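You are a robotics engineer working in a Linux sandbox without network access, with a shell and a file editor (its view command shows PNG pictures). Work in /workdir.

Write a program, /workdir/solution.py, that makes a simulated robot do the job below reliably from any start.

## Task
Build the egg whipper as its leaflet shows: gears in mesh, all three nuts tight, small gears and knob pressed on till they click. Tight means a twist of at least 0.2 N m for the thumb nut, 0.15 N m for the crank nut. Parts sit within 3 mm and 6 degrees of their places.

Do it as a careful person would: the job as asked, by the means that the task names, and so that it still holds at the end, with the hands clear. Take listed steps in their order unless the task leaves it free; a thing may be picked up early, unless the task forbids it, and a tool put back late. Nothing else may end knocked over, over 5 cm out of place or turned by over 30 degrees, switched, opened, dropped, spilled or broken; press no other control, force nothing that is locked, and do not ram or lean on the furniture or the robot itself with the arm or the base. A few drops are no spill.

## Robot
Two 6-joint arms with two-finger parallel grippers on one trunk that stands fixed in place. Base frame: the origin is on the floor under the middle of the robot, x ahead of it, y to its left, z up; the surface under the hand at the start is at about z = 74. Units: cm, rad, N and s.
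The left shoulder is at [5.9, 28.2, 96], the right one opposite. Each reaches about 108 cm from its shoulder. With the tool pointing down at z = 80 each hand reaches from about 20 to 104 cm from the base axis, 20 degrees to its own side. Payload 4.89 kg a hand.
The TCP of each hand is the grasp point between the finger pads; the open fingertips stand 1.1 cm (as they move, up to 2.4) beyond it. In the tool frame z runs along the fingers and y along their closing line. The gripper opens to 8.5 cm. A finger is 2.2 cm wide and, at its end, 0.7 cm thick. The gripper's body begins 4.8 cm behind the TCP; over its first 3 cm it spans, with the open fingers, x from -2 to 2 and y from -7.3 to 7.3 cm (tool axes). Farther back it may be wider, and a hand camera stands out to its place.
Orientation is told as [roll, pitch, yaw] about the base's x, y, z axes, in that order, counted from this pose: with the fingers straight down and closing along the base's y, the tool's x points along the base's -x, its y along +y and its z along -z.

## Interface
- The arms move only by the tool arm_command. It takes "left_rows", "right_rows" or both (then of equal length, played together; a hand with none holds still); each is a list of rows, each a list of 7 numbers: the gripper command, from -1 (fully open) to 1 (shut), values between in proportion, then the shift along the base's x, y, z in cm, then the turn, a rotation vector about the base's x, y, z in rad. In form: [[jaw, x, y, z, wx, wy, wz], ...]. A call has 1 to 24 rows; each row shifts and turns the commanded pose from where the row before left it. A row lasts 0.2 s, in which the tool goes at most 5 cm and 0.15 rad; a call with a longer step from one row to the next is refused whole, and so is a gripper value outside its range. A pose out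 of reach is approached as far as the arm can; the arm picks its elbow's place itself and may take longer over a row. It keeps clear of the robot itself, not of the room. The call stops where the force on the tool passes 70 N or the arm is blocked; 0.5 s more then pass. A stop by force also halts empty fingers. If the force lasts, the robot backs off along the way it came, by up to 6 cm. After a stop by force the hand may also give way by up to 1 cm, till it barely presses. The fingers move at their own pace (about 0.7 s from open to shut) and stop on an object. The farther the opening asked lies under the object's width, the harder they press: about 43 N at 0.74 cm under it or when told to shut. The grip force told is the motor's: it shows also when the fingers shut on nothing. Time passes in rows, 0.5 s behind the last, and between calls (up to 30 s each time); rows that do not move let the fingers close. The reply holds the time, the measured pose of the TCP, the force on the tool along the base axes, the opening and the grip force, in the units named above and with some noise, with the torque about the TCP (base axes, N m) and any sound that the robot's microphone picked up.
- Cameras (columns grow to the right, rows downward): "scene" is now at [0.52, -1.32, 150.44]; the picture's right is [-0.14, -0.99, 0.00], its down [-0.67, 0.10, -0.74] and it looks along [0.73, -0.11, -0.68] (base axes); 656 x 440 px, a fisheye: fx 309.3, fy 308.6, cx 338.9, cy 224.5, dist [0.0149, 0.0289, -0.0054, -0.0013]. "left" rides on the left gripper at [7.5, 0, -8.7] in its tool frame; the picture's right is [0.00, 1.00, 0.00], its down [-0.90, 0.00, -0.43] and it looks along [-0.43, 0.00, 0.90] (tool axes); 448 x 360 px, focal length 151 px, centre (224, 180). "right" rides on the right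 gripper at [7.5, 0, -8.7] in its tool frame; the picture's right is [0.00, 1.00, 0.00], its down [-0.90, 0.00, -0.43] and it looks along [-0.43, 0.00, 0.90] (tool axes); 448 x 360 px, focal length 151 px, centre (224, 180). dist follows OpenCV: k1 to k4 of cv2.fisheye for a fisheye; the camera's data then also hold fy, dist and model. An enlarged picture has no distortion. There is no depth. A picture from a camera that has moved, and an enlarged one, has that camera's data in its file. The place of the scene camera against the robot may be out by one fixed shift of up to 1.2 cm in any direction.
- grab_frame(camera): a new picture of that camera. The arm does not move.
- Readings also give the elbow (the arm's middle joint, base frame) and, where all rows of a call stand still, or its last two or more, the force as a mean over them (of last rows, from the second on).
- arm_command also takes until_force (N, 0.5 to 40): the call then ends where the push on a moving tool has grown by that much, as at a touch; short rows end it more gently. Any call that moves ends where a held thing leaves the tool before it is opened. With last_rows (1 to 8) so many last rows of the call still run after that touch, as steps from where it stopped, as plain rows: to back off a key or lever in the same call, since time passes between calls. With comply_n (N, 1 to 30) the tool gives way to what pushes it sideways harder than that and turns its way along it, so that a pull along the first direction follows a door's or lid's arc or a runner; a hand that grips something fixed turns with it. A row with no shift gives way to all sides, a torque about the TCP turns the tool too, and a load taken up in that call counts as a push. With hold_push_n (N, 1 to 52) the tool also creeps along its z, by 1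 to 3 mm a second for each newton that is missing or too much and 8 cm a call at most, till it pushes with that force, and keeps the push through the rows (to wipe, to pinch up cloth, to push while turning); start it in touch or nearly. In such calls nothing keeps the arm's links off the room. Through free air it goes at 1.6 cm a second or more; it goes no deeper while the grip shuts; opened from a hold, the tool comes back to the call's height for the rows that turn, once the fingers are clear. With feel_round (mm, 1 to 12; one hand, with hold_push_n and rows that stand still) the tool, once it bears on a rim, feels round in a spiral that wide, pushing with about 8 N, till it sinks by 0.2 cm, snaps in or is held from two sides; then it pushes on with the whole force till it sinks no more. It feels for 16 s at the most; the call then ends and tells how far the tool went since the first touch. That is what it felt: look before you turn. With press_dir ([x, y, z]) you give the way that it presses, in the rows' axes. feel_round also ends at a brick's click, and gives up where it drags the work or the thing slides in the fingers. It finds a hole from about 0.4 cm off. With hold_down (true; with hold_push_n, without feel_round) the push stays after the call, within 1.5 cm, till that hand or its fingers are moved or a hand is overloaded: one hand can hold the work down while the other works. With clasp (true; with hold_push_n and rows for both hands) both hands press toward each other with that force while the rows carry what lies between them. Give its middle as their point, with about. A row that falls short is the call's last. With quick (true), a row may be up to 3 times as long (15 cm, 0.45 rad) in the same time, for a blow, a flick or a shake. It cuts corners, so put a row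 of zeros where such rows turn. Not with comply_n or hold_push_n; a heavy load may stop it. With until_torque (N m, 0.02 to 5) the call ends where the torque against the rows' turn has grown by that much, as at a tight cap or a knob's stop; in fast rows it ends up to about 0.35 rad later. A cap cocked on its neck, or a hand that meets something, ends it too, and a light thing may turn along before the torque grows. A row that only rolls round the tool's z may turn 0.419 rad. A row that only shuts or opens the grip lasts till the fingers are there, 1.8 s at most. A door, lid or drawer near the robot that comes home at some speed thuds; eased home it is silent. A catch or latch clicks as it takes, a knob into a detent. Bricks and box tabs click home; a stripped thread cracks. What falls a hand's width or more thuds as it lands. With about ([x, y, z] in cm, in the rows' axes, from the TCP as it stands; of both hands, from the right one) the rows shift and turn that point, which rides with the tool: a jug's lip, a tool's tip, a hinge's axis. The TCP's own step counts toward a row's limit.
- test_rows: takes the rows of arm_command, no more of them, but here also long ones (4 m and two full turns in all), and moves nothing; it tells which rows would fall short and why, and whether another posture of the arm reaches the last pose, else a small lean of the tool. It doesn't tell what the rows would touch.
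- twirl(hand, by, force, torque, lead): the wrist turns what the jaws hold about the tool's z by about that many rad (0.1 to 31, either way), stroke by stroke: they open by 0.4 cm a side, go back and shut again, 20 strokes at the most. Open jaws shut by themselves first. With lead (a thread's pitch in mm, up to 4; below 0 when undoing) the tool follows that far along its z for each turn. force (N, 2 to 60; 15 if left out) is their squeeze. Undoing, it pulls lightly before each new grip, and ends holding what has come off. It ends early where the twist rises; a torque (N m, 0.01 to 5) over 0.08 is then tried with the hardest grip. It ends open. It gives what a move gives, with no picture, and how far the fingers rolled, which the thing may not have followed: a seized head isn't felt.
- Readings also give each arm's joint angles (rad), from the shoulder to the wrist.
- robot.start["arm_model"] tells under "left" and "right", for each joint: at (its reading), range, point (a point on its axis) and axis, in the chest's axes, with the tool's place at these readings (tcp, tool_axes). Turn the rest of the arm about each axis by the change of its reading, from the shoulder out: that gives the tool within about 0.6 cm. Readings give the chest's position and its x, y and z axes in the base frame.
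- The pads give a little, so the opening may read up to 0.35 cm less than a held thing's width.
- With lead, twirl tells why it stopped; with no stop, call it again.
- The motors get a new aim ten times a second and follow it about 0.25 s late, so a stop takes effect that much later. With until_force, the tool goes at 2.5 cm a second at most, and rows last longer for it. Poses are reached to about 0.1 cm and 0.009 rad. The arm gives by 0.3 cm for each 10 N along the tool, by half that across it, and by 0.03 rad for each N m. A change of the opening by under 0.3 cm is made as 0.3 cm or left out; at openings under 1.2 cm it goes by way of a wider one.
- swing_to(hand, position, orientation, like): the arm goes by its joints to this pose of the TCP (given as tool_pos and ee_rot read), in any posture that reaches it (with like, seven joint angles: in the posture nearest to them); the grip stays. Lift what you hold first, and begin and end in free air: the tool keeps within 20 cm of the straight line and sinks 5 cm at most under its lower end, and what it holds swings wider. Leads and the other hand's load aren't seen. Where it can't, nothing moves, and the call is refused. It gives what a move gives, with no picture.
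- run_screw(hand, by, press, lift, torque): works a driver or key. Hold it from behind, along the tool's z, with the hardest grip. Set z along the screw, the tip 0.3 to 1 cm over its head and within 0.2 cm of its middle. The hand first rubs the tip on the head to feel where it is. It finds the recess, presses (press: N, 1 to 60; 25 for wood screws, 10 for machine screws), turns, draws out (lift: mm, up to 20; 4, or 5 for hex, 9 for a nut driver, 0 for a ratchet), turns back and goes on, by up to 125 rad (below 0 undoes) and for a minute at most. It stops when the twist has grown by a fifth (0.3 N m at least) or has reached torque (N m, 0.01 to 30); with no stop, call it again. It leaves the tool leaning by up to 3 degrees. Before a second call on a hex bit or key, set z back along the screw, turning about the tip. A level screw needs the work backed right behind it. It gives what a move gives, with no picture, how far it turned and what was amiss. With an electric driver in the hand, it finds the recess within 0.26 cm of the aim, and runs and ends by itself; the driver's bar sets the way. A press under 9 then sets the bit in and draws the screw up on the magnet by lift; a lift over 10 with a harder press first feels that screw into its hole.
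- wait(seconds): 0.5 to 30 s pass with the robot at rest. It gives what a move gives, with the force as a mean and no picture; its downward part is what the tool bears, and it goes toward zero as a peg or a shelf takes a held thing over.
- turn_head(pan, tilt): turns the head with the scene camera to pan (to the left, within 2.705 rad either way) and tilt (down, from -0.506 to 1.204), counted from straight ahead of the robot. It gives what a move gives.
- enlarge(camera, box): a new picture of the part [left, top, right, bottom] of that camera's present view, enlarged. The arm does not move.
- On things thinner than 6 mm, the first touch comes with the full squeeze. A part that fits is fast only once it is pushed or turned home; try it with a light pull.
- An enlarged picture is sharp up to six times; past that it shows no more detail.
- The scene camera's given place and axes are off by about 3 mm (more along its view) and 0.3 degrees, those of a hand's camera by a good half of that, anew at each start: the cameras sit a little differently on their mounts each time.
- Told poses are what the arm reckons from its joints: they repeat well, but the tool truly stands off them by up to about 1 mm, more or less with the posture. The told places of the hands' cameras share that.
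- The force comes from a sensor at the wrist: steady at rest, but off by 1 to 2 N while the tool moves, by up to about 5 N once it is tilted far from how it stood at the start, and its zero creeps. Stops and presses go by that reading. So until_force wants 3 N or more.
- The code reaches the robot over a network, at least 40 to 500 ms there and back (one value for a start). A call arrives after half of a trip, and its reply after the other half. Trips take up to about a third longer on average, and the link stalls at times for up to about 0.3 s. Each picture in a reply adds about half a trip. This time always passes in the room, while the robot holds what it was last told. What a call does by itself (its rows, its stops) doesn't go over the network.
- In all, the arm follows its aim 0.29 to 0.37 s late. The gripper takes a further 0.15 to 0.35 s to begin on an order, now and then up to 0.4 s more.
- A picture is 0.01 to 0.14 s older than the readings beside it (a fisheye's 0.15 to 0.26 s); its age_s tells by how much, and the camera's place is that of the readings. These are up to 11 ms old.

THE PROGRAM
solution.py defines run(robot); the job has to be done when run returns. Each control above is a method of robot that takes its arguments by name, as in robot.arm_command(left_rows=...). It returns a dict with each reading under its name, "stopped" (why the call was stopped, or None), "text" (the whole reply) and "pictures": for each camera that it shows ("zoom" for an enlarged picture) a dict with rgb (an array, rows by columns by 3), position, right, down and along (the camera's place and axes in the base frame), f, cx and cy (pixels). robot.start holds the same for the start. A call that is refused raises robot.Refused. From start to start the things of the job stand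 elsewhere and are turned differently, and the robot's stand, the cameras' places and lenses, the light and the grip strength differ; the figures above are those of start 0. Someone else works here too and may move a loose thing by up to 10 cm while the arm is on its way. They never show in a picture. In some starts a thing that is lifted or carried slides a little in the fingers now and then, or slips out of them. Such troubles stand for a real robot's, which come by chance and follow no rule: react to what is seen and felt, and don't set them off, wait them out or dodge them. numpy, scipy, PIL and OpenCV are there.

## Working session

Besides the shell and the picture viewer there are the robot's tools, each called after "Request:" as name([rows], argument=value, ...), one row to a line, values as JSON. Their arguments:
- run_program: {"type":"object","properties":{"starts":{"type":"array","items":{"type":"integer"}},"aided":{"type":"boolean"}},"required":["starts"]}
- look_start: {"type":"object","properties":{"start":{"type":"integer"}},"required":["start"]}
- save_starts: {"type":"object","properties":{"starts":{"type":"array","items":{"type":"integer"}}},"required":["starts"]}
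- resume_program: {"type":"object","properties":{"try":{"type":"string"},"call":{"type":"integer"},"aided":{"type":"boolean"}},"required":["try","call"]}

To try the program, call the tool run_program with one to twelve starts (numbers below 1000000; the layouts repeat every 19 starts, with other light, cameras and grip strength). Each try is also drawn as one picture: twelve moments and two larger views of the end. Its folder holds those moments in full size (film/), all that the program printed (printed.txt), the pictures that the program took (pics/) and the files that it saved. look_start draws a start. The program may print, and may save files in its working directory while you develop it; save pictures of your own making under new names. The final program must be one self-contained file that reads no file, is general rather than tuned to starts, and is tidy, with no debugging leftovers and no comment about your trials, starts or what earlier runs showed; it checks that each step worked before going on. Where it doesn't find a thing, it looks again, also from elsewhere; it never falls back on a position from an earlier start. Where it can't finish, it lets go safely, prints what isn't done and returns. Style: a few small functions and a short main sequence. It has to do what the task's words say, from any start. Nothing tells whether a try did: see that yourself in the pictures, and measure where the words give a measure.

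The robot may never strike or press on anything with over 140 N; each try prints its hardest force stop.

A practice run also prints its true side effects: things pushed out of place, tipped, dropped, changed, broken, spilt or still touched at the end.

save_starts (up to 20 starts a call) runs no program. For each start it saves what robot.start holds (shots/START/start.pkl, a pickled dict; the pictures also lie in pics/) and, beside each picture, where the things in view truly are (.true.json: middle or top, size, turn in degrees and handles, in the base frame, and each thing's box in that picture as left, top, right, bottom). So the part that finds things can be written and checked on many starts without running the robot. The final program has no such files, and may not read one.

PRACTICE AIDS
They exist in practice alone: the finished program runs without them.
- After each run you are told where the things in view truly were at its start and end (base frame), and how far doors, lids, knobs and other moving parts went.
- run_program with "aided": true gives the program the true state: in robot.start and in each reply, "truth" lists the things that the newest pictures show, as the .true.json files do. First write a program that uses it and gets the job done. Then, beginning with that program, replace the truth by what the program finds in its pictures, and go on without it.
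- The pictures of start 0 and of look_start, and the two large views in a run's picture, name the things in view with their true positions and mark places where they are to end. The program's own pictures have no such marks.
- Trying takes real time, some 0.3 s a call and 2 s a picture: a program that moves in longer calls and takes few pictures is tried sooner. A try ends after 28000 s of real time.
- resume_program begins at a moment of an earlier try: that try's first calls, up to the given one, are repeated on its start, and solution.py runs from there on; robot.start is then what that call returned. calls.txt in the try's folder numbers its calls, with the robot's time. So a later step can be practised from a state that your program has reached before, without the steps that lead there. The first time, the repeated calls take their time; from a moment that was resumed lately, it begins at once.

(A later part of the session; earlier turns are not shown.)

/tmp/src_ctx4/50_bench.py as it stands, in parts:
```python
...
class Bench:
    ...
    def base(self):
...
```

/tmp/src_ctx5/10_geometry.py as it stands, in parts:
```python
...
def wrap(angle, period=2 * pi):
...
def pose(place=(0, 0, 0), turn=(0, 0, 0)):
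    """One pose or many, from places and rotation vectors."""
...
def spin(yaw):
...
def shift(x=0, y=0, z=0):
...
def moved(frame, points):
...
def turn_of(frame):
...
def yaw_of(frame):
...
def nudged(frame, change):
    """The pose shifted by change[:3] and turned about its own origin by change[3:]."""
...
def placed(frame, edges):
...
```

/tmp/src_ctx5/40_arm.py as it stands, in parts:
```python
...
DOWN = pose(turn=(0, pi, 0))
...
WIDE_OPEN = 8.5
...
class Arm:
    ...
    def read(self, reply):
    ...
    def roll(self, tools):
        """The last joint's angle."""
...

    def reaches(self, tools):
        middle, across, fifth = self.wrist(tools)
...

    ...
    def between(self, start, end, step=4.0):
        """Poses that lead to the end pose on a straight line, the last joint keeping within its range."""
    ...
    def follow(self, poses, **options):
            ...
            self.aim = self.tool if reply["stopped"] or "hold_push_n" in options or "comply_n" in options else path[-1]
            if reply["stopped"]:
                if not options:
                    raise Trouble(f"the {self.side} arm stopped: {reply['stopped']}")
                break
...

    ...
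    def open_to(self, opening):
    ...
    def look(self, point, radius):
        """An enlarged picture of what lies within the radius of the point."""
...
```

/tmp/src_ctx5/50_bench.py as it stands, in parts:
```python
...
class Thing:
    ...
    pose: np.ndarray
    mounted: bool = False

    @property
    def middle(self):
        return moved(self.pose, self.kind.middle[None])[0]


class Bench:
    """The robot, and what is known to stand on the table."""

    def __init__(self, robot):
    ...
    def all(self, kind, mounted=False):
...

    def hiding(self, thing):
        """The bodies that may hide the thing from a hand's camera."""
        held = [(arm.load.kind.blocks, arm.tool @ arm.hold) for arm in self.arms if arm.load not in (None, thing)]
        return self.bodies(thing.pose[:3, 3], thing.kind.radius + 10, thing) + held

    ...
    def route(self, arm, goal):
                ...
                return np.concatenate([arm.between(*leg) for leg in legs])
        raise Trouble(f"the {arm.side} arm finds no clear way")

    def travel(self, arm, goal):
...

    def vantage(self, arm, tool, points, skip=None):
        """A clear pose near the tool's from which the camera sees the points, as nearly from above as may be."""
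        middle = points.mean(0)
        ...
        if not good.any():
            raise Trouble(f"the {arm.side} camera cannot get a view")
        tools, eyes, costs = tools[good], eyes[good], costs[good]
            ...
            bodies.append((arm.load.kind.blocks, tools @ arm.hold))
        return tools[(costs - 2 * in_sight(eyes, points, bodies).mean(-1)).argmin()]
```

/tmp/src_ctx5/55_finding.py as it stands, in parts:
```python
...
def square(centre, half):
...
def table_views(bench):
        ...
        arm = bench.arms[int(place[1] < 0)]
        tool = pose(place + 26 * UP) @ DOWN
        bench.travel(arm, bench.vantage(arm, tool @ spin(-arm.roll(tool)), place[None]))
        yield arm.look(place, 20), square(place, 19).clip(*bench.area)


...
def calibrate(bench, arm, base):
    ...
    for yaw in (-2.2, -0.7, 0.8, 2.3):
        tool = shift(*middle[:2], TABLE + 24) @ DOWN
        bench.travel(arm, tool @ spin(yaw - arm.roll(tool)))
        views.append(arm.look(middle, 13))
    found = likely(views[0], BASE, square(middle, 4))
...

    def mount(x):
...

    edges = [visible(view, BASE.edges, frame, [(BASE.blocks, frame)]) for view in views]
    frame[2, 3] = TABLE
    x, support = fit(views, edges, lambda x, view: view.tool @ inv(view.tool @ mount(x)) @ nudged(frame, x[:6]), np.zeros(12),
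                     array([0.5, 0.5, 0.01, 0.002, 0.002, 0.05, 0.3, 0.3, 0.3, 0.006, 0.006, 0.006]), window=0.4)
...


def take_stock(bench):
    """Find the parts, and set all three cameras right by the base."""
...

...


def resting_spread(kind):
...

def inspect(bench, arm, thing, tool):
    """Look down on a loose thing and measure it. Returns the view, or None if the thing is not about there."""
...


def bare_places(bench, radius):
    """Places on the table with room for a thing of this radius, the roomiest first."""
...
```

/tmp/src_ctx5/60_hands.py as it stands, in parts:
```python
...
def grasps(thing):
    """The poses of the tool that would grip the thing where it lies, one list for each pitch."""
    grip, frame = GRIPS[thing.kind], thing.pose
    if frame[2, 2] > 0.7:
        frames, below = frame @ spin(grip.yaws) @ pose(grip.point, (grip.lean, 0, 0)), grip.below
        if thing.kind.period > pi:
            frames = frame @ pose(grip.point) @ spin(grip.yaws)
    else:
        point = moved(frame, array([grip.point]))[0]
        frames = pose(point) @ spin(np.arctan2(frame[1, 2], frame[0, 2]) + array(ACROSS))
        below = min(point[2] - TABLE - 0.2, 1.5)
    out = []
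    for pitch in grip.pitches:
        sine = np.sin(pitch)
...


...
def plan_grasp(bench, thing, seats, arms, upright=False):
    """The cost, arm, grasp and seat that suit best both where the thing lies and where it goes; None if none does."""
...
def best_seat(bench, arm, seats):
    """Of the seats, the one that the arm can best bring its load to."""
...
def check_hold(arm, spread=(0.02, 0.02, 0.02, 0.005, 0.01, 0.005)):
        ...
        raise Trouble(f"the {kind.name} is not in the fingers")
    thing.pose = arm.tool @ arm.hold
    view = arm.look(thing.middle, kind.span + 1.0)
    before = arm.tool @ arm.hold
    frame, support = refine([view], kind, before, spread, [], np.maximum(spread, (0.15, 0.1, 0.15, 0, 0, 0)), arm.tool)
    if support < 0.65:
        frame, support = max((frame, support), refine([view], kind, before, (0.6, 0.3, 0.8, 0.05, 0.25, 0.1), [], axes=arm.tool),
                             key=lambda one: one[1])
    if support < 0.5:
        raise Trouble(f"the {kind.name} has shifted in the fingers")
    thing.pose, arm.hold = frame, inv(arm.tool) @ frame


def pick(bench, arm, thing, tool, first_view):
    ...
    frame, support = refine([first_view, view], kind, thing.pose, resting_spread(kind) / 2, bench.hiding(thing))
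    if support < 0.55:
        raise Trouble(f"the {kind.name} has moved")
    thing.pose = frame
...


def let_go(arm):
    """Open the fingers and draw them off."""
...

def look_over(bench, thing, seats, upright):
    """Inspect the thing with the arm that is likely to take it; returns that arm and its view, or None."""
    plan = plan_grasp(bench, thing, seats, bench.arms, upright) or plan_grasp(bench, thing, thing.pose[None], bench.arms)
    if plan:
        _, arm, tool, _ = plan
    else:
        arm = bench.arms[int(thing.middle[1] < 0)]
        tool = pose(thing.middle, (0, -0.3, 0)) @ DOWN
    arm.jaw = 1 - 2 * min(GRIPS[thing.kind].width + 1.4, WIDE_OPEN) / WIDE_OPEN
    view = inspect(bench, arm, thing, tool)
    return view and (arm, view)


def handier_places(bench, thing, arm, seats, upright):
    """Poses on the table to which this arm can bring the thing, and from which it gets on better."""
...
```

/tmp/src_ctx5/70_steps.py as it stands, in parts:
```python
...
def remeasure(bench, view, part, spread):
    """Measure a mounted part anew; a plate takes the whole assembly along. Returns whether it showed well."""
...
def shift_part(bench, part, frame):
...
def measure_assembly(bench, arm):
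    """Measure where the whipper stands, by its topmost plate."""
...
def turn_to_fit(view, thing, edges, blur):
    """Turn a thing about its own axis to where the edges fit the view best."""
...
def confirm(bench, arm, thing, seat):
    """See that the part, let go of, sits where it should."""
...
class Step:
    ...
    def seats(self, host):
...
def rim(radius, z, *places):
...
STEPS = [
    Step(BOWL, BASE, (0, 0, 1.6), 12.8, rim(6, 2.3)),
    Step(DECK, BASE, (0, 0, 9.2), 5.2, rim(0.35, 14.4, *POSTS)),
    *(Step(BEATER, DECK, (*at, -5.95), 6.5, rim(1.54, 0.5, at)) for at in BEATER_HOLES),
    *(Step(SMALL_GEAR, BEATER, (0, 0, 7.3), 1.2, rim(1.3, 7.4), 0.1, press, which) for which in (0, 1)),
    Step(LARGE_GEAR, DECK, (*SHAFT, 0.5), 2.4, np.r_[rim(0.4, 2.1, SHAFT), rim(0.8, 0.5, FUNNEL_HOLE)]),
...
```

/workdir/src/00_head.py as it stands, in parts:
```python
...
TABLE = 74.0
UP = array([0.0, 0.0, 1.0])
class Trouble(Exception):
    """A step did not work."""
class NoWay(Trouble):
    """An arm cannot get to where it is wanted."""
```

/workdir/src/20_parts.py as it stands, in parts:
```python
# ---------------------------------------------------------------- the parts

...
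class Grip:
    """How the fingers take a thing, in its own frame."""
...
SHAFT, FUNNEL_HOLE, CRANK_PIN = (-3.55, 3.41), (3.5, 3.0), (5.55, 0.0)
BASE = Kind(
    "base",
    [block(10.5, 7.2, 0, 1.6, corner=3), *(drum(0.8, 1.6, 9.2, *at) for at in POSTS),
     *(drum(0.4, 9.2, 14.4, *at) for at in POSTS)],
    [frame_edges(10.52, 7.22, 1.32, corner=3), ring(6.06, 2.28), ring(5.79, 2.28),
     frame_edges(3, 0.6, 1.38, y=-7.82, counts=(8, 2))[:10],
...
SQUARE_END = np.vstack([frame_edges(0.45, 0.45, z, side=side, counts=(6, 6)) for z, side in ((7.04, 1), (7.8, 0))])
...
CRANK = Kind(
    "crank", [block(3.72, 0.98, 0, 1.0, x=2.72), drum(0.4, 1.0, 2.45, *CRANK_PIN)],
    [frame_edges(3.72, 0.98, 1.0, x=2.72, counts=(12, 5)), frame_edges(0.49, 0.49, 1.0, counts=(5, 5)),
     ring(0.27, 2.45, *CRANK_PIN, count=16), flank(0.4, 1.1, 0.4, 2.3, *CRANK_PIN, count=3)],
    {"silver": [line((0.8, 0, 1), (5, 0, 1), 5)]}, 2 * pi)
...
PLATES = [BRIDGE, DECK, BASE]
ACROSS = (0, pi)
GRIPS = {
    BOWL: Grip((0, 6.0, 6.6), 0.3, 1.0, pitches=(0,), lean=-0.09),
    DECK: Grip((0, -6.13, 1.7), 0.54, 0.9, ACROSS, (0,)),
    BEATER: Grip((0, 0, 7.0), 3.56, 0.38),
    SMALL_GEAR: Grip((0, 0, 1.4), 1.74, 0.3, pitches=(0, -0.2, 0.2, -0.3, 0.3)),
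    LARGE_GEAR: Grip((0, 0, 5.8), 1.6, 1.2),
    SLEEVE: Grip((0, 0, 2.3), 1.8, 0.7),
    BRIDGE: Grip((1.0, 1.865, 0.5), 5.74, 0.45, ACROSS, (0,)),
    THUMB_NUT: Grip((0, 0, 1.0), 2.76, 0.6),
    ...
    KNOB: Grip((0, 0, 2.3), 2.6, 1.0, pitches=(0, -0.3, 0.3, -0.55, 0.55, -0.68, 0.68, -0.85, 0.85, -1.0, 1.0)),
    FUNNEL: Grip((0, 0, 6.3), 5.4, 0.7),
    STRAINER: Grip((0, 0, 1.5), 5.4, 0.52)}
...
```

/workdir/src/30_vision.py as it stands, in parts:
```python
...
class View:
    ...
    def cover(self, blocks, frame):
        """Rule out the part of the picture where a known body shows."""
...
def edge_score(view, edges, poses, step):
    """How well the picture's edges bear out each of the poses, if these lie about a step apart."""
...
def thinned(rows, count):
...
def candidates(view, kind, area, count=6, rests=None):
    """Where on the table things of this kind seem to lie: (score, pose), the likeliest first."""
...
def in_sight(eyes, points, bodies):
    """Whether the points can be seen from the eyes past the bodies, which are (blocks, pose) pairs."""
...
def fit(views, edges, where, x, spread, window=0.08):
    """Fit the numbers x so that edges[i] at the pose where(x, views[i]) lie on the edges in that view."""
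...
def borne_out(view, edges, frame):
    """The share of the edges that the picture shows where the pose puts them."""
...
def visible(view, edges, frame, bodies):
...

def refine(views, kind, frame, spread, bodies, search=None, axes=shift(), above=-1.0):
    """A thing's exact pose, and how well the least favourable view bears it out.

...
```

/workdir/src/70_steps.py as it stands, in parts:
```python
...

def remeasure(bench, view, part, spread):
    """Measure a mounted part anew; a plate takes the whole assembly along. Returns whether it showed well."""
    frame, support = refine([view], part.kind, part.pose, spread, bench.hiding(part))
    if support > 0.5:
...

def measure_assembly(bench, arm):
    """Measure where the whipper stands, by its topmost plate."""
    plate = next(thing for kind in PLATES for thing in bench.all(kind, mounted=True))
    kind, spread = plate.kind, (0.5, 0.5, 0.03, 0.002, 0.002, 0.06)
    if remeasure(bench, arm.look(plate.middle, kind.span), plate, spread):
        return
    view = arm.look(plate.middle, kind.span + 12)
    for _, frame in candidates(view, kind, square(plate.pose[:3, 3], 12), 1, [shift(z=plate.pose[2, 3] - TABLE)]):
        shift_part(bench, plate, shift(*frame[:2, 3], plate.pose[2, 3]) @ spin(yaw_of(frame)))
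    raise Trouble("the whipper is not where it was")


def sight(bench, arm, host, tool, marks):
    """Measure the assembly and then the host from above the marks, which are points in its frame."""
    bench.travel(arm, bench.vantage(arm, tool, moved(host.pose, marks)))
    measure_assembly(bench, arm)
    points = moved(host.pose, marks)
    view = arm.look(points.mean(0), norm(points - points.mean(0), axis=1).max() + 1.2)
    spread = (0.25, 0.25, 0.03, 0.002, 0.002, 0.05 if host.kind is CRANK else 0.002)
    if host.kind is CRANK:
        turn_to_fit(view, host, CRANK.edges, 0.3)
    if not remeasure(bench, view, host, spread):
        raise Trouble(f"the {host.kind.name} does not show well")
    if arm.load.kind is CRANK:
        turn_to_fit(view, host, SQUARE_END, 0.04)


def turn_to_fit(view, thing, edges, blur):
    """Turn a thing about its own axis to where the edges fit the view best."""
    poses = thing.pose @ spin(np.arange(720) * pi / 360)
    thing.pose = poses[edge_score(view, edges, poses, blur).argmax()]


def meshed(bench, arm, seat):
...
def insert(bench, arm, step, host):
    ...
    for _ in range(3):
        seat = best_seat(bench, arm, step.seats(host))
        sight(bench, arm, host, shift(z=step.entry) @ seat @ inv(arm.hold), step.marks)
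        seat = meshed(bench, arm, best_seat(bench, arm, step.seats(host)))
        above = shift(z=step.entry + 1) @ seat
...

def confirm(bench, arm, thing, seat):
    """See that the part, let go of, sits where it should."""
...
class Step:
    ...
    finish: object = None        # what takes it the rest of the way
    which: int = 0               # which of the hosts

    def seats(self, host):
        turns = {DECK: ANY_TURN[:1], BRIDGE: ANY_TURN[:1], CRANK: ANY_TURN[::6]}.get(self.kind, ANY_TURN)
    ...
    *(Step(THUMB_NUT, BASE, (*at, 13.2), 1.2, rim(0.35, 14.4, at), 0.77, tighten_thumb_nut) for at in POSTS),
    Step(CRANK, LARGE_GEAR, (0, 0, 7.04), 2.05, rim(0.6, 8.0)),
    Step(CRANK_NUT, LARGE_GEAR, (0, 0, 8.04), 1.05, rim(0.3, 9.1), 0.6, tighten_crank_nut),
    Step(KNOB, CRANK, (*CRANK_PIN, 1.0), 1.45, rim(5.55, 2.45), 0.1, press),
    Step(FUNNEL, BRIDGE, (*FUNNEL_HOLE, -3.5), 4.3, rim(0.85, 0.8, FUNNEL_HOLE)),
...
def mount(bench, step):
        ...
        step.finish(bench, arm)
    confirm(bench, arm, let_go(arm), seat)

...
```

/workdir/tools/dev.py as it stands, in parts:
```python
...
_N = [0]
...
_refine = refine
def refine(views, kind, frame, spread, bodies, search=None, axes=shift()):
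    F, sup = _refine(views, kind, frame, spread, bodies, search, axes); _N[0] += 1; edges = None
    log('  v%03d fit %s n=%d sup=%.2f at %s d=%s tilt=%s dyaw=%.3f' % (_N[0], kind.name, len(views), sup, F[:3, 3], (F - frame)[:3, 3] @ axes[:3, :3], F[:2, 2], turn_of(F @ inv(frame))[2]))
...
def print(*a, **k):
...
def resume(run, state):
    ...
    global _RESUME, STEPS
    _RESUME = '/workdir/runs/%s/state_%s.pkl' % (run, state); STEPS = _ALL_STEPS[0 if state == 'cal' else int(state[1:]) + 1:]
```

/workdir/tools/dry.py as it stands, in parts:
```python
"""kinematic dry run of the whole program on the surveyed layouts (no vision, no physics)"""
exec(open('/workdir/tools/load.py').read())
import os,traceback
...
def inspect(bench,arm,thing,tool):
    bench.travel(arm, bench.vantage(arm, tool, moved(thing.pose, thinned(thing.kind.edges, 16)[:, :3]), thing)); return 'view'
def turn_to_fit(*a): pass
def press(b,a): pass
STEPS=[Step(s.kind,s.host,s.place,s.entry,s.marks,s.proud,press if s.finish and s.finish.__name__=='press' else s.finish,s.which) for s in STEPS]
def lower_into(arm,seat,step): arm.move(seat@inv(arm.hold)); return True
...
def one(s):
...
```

View /tmp/k.png

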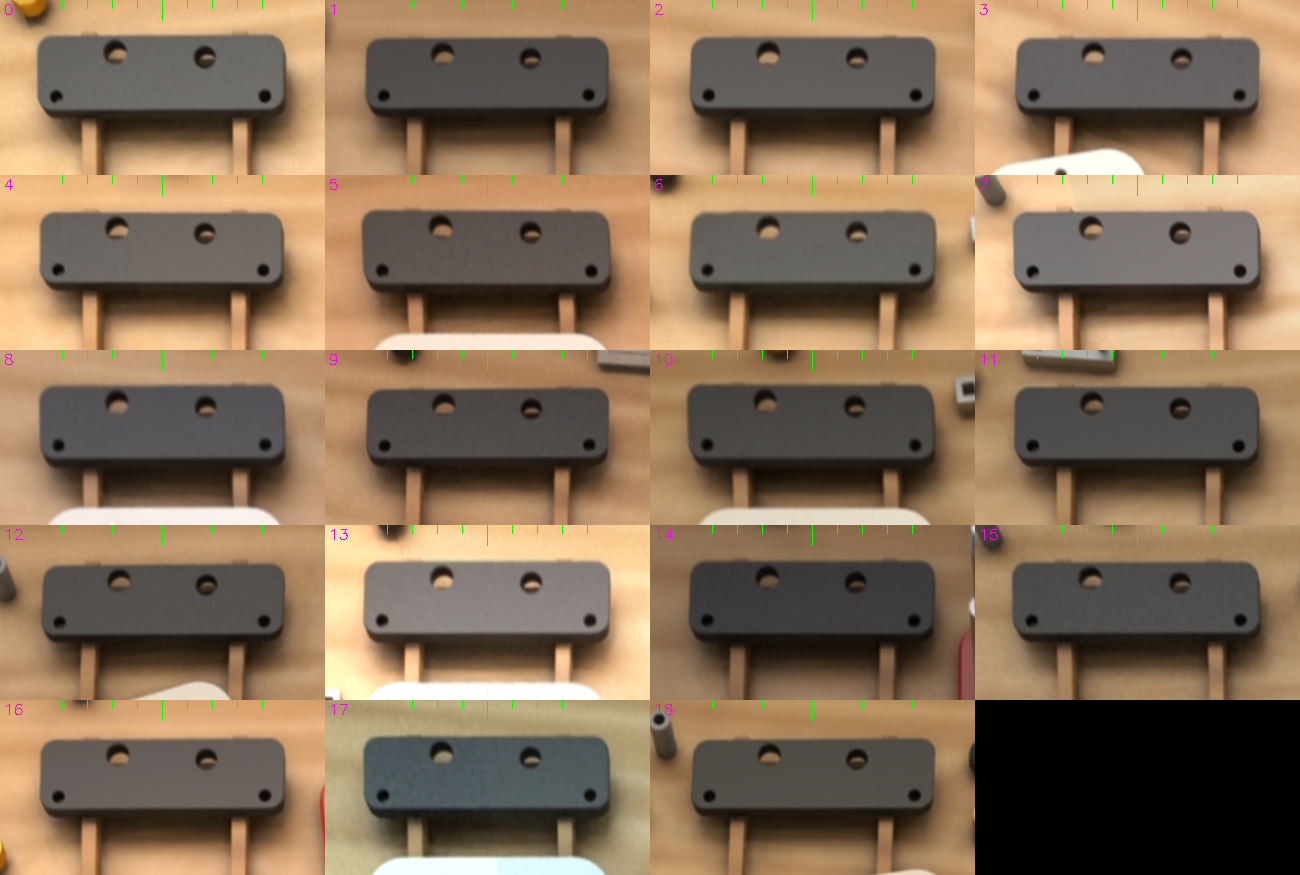

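```bash
cd /workdir && cat > /tmp/e2.py <<'E'
exec(open('/workdir/tools/ed.py').read())
sub('src/20_parts.py',('Grip((1.0, 1.865, 0.5), 5.74, 0.45, ACROSS, (0,))','Grip((0, 1.865, 0.5), 5.74, 1.0, ACROSS, (0,))'),
 ('Grip((0, 0, 2.3), 1.8, 0.7)','Grip((0, 0, 2.1), 1.8, 0.8)'),('Grip((0, 0, 6.3), 5.4, 0.7)','Grip((0, 0, 6.2), 5.4, 1.1)'))
sub('src/50_bench.py',('''    mounted: bool = False

''','''    mounted: bool = False
    handled: bool = False        # whether a hand left it at this pose

'''),('raise Trouble(f"the {arm.side} arm finds no clear way")','raise NoWay(f"the {arm.side} arm finds no clear way")'),
 ('raise Trouble(f"the {arm.side} camera cannot get a view")','raise NoWay(f"the {arm.side} camera cannot get a view")'),
 ('''    def vantage(self, arm, tool, points, skip=None):
        """A clear pose near the tool's from which the camera sees the points, as nearly from above as may be."""''',
  '''    def go_over(self, arm, tool, points, skip=None):
        """Go to a clear pose near the tool's from which the camera sees the points, as nearly from above as may be."""'''),
 ('''        return tools[(costs - 2 * in_sight(eyes, points, bodies).mean(-1)).argmin()]''',
  '''        self.travel(arm, tools[(costs - 2 * in_sight(eyes, points, bodies).mean(-1)).argmin()])'''),
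 ('''        return moved(self.pose, self.kind.middle[None])[0]
''','''        return moved(self.pose, self.kind.middle[None])[0]

    @property
    def outline(self):
        return moved(self.pose, thinned(self.kind.edges, 16)[:, :3])
'''))
sub('src/40_arm.py',('''    def reaches(self, tools):''','''    def unrolled(self, tool):
        """The pose, turned about its own z until the last joint stands in the middle of its range."""
        return tool @ spin(-self.roll(tool))

    def reaches(self, tools):'''))
sub('src/55_finding.py',('''        tool = pose(place + 26 * UP) @ DOWN
        bench.travel(arm, bench.vantage(arm, tool @ spin(-arm.roll(tool)), place[None]))
        yield arm.look(place, 20), square(place, 19).clip(*bench.area)
''','''        with suppress(NoWay):
            bench.go_over(arm, arm.unrolled(pose(place + 26 * UP) @ DOWN), place[None])
            yield arm.look(place, 20), square(place, 19).clip(*bench.area)
'''),
('''        tool = shift(*middle[:2], TABLE + 24) @ DOWN
        bench.travel(arm, tool @ spin(yaw - arm.roll(tool)))
''','''        bench.travel(arm, arm.unrolled(shift(*middle[:2], TABLE + 24) @ DOWN) @ spin(yaw))
'''),
('''    edges = [visible(view, BASE.edges''','''    def where(x, view):
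        return view.tool @ inv(view.tool @ mount(x)) @ nudged(frame, x[:6])

    edges = [visible(view, BASE.edges'''))
between('src/55_finding.py','    x, support = fit(views','def take_stock','''    spread = array([0.5, 0.5, 0.01, 0.002, 0.002, 0.05, 0.3, 0.3, 0.3, 0.006, 0.006, 0.006])
    x = fit(views, edges, where, np.zeros(12), spread, window=0.4)
    if min(borne_out(view, rows, where(x, view)) for view, rows in zip(views, edges)) < 0.6:
        return False
    arm.mount, base.pose = mount(x), nudged(frame, x[:6])
    return True


''')
between('src/55_finding.py','def inspect(','def bare_places','''def guesses(bench, arm, thing):
    """Poses that a loose thing may have: where it was left, then what ever wider views suggest."""
    kind, expected = thing.kind, thing.pose
    if thing.handled:
        yield expected
    for reach in (3.0, 12.0):
        wide = arm.look(thing.middle, kind.span + reach + 1)
        for mounted in bench.all(kind, mounted=True):
            wide.cover(kind.blocks, mounted.pose)
        found = candidates(wide, kind, square(expected[:3, 3], reach + 1), 4)
        if found:
            yield max(found, key=lambda one: one[0] - 0.01 * norm((one[1] - expected)[:2, 3]))[1]


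def measure_loose(bench, view, guess, skip):
    """The exact pose of a loose thing, and how well the view bears it out; what lies on its side may point either way."""
    kind, frames, spread = guess.kind, [guess.pose], resting_spread(guess.kind)
    if guess.pose[2, 2] < 0.7:
        frames.append(pose(guess.middle) @ spin(pi) @ pose(-guess.middle) @ guess.pose)
        spread = spread * [3, 3, 1, 1, 1, 3]
    fits = [refine([view], kind, frame, spread, bench.hiding(guess, skip)) for frame in frames]
    return max(fits, key=lambda one: edge_score(view, kind.edges, one[0][None], 0.05)[0])


def inspect(bench, arm, thing, tool):
    """Look down on a loose thing and measure it. Returns the view, or None if the thing is not about there."""
    bench.go_over(arm, tool, thing.outline, thing)
    for frame in guesses(bench, arm, thing):
        guess = Thing(thing.kind, frame)
        if norm(guess.middle - thing.middle) > 4:
            thing.pose, tool = frame, pose(guess.middle - thing.middle) @ tool
            bench.go_over(arm, tool, thing.outline, thing)
        view = arm.look(guess.middle, thing.kind.span + 0.7)
        frame, support = measure_loose(bench, view, guess, thing)
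        if support > 0.58:
            thing.pose = frame
            return view


''')
sub('src/50_bench.py',('''    def hiding(self, thing):
        """The bodies that may hide the thing from a hand's camera."""''','''    def hiding(self, thing, skip=None):
        """The bodies that may hide the thing from a hand's camera."""'''),
 ('thing.kind.radius + 10, thing) + held','thing.kind.radius + 10, skip or thing) + held'))
sub('src/60_hands.py',('''    grip, frame = GRIPS[thing.kind], thing.pose
    if frame[2, 2] > 0.7:
        frames, below = frame @ spin(grip.yaws) @ pose(grip.point, (grip.lean, 0, 0)), grip.below
        if thing.kind.period > pi:
            frames = frame @ pose(grip.point) @ spin(grip.yaws)
    else:
        point = moved(frame, array([grip.point]))[0]
        frames = pose(point) @ spin(np.arctan2(frame[1, 2], frame[0, 2]) + array(ACROSS))
        below = min(point[2] - TABLE - 0.2, 1.5)
    out = []
''','''    grip, frame = GRIPS[thing.kind], thing.pose
    point = moved(frame, array([grip.point]))[0]
    below, out = min(grip.below, point[2] - TABLE - 0.15), []
    if frame[2, 2] < 0.7:
        frames = pose(point) @ spin(np.arctan2(frame[1, 2], frame[0, 2]) + array(ACROSS))
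    elif thing.kind.period > pi:
        frames = frame @ pose(grip.point) @ spin(grip.yaws)
    else:
        frames = frame @ spin(grip.yaws) @ pose(grip.point, (grip.lean, 0, 0))
'''),
('''    if support < 0.65:
        frame, support = max((frame, support), refine([view], kind, before, (0.6, 0.3, 0.8, 0.05, 0.25, 0.1), [], axes=arm.tool),
                             key=lambda one: one[1])
    if support < 0.5:
''','''    if support < 0.8:
        slid = refine([view], kind, before, (0.6, 0.3, 0.8, 0.05, 0.25, 0.1), [], axes=arm.tool)
        frame, support = slid if slid[1] > support + 0.05 else (frame, support)
    if support < 0.45:
'''),
('''    if support < 0.55:
        raise Trouble(f"the {kind.name} has moved")''','''    if support < 0.45:
        raise Trouble(f"the {kind.name} has moved")'''),
('''    thing.pose = arm.tool @ arm.hold
    arm.open_to(GRIPS''','''    thing.pose, thing.handled = arm.tool @ arm.hold, True
    arm.open_to(GRIPS'''))
between('src/60_hands.py','def look_over(','def handier_places','''def look_over(bench, thing, seats, upright):
    """Inspect the thing with the arm that is likely to take it; returns that arm and its view, or None."""
    plan = plan_grasp(bench, thing, seats, bench.arms, upright) or plan_grasp(bench, thing, thing.pose[None], bench.arms)
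    nearest = sorted(bench.arms, key=lambda arm: norm(thing.middle - arm.shoulder))
    plain = [(arm, arm.unrolled(pose(thing.middle, (0, -0.3, 0)) @ DOWN)) for arm in nearest]
    for arm, tool in ([plan[1:3]] if plan else []) + plain:
        arm.jaw = 1 - 2 * min(GRIPS[thing.kind].width + 1.4, WIDE_OPEN) / WIDE_OPEN
        with suppress(NoWay):
            view = inspect(bench, arm, thing, tool)
            return view and (arm, view)


''')
sub('src/70_steps.py',('''def remeasure(bench, view, part, spread):''','''def remeasure(bench, view, part, spread, above=-1.0):'''),
 ('part.pose, spread, bench.hiding(part))','part.pose, spread, bench.hiding(part), above=above)'),
 ('''        if reply["stopped"]:
            return
    raise''','''        if reply["stopped"] and "twist" in reply["stopped"]:
            return
        if reply["stopped"]:
            break
    raise'''),
 ('confirm(bench, arm, let_go(arm), seat)','confirm(bench, arm, let_go(arm), seat, step.droop)'),
 ('''    which: int = 0               # which of the hosts
''','''    which: int = 0               # which of the hosts
    droop: float = 0.0           # how far it sags about its y until it is screwed down
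'''),('2.05, rim(0.6, 8.0)),','2.05, rim(0.6, 8.0), droop=0.2),'),
 ('1.45, rim(5.55, 2.45), 0.1, press)','1.45, rim(0.9, 2.45, CRANK_PIN), 0.1, press)'))
between('src/70_steps.py','def measure_assembly(','def turn_to_fit','''def measure_assembly(bench, arm):
    """Measure where the whipper stands, by its topmost plate; returns whether it was about where it had been."""
    plate = next(thing for kind in PLATES for thing in bench.all(kind, mounted=True))
    kind, spread = plate.kind, (0.5, 0.5, 0.03, 0.002, 0.002, 0.06)
    if remeasure(bench, arm.look(plate.middle, kind.span), plate, spread):
        return True
    view = arm.look(plate.middle, kind.span + 12)
    for _, frame in candidates(view, kind, square(plate.pose[:3, 3], 12), 1, [shift(z=plate.pose[2, 3] - TABLE)]):
        shift_part(bench, plate, shift(*frame[:2, 3], plate.pose[2, 3]) @ spin(yaw_of(frame)))
    return False


def sight(bench, arm, step, host):
    """Measure the assembly and then the host, from above the place where the load is to go."""
    for _ in range(3):
        seat = best_seat(bench, arm, step.seats(host))
        bench.go_over(arm, shift(z=step.entry) @ seat @ inv(arm.hold), moved(host.pose, step.marks))
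        if measure_assembly(bench, arm):
            break
    else:
        raise Trouble("the whipper is not where it was")
    if host.kind is CRANK:
        turn_to_fit(arm.look(host.pose[:3, 3], CRANK.radius + 0.5), host, CRANK.edges, 0.3)
    points = moved(host.pose, step.marks)
    view = arm.look(points.mean(0), norm(points - points.mean(0), axis=1).max() + 1.2)
    spread = (0.25, 0.25, 0.03, 0.002, 0.002, 0.03 if host.kind is CRANK else 0.002)
    if not remeasure(bench, view, host, spread, step.marks[:, 2].min() - 2.5) and host.kind not in PLATES:
        raise Trouble(f"the {host.kind.name} does not show well")
    if step.kind is CRANK:
        turn_to_fit(view, host, SQUARE_END, 0.04)


''')
sub('src/70_steps.py',('''        seat = best_seat(bench, arm, step.seats(host))
        sight(bench, arm, host, shift(z=step.entry) @ seat @ inv(arm.hold), step.marks)
''','''        sight(bench, arm, step, host)
'''))
between('src/70_steps.py','def confirm(','# ------','''def confirm(bench, arm, thing, seat, droop):
    """See that the part, let go of, sits where it should; in doubt, look again from above."""
    seat = seat @ spin(wrap(yaw_of(thing.pose) - yaw_of(seat)))
    spread = (0.2, 0.2, 0.3, 0.03, 0.03 + droop / 4, 0.03 + droop / 4)
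    for in_doubt in (False, True):
        if in_doubt:
            bench.go_over(arm, arm.aim, thing.outline, thing)
        view = arm.look(thing.middle, thing.kind.span + 1)
        frame, support = refine([view], thing.kind, seat @ pose(turn=(0, droop, 0)), spread, bench.hiding(thing), axes=seat)
        if support > 0.55 and norm((frame - seat)[:3, 3]) < 0.45:
            thing.pose, thing.mounted = shift(*frame[:2, 3], seat[2, 3]) @ spin(yaw_of(frame)), True
            return
    raise Trouble(f"the {thing.kind.name} does not sit in its place")


''')
sub('tools/dev.py',('''def refine(views, kind, frame, spread, bodies, search=None, axes=shift()):
    F, sup = _refine(views, kind, frame, spread, bodies, search, axes); _N[0] += 1; edges = None''','''def refine(views, kind, frame, spread, bodies, search=None, axes=shift(), above=-1.0):
    F, sup = _refine(views, kind, frame, spread, bodies, search, axes, above); _N[0] += 1; edges = kind.edges[kind.edges[:, 2] > above]'''),
 ('''    _RESUME = '/workdir/runs/%s/state_%s.pkl' % (run, state); STEPS = _ALL_STEPS[0 if state == 'cal' else int(state[1:]) + 1:]''',
  '''    _RESUME = '/workdir/runs/%s/state_%s.pkl' % (run, state); STEPS = _ALL_STEPS[0 if state == 'cal' else int(state[1:]) + 1:]'''))
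sub('tools/dry.py',("bench.travel(arm, bench.vantage(arm, tool, moved(thing.pose, thinned(thing.kind.edges, 16)[:, :3]), thing))","bench.go_over(arm, tool, thing.outline, thing)"),("s.finish,s.which)","s.finish,s.which,s.droop)"))
E
python3 /tmp/e2.py && cat > /tmp/k.py <<'E'
exec(open('/workdir/tools/load.py').read())
ims=[]
class B:
    def hiding(s,*a): return []
def show(v,k,F,sup,b=[],above=-1,tag=''):
    im=draw(v,placed(F,visible(v,k.edges[k.edges[:,2]>above],F,b+[(k.blocks,F)]))); cv2.putText(im,'%s %.2f'%(tag,sup),(3,14),0,.5,(255,0,255),1)
    o=np.zeros((360,448,3),'u1'); o[:im.shape[0],:im.shape[1]]=im; ims.append(cv2.resize(o,(336,270),interpolation=cv2.INTER_AREA))
for s,n in ((4,134),(4,138),(4,142),(4,146),(0,137),(0,138)):
    vs,k,fr,sp,b,F=ff(19,s,n); v=vs[-1]; g=Thing(k,fr); g.pose=pose((0,0,75.15-fr[2,3]))@fr
    F,sup=measure_loose(B(),v,g,None); print(s,n,F[:3,3],F[:3,2],sup)
    if n in(134,138): show(v,k,F,sup)
vs,k,fr,sp,b,F=ff(19,0,144); F,sup=refine(vs,k,shift(75.034,1.516,73.962),resting_spread(k),[]); print(F[:3,3],sup); show(vs[0],k,F,sup)
for s,n in ((0,118),(0,132),(1,123),(1,131),(4,129),(7,110)):
    vs,k,fr,sp,b,F0=ff(19,s,n); ab=6.6 if n>125 else 5.5; F,sup=refine(vs,k,fr,sp,b,above=ab); print(s,n,(F-F0)[:3,3],sup); show(vs[0],k,F,sup,b,ab)
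for s,n in ((0,121),(7,113),(1,126)):
    vs,k,fr,sp,b,F0=ff(19,s,n); F,sup=refine(vs,k,fr@pose(turn=(0,.2,0)),(.2,.2,.3,.03,.08,.08),b,axes=fr); print(s,n,(F-fr)[:3,3],turn_of(inv(fr)@F),sup); show(vs[0],k,F,sup,b)
cv2.imwrite('/tmp/k.png',np.vstack([np.hstack(ims[i:i+4]) for i in range(0,12,4)])[...,::-1])
E
OMP_NUM_THREADS=1 python3 /tmp/k.py
```

```text
4 134 [69.928 44.201 75.158] [-0.686 -0.726  0.06 ] 0.8548387096774194
4 138 [69.933 44.213 75.159] [-0.687 -0.724  0.06 ] 0.873015873015873
4 142 [69.944 44.208 75.161] [-0.687 -0.725  0.06 ] 0.8571428571428571
4 146 [69.93  44.187 75.161] [-0.687 -0.724  0.06 ] 0.8571428571428571
0 137 [54.126 35.887 75.137] [ 0.835 -0.548  0.06 ] 0.8709677419354839
0 138 [54.018 35.962 75.147] [ 0.824 -0.564 -0.06 ] 0.7419354838709677
[75.069  1.516 74.009] 1.0
0 118 [ 0.    -0.001 -0.001] 0.8676470588235294
0 132 [-0.002 -0.001  0.   ] 0.8333333333333334
1 123 [0.07  0.053 0.001] 0.9117647058823529
1 131 [ 0.002 -0.001  0.   ] 0.8333333333333334
4 129 [0.    0.002 0.001] 0.8125
7 110 [0.002 0.001 0.   ] 0.9411764705882353
0 121 [-0.037  0.056  0.066] [ 0.007  0.206 -0.006] 0.9295774647887324
7 113 [ 0.055 -0.039  0.151] [-0.002  0.195  0.008] 0.9552238805970149
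1 126 [0.089 0.054 0.127] [ 0.007  0.172 -0.092] 0.9253731343283582
```

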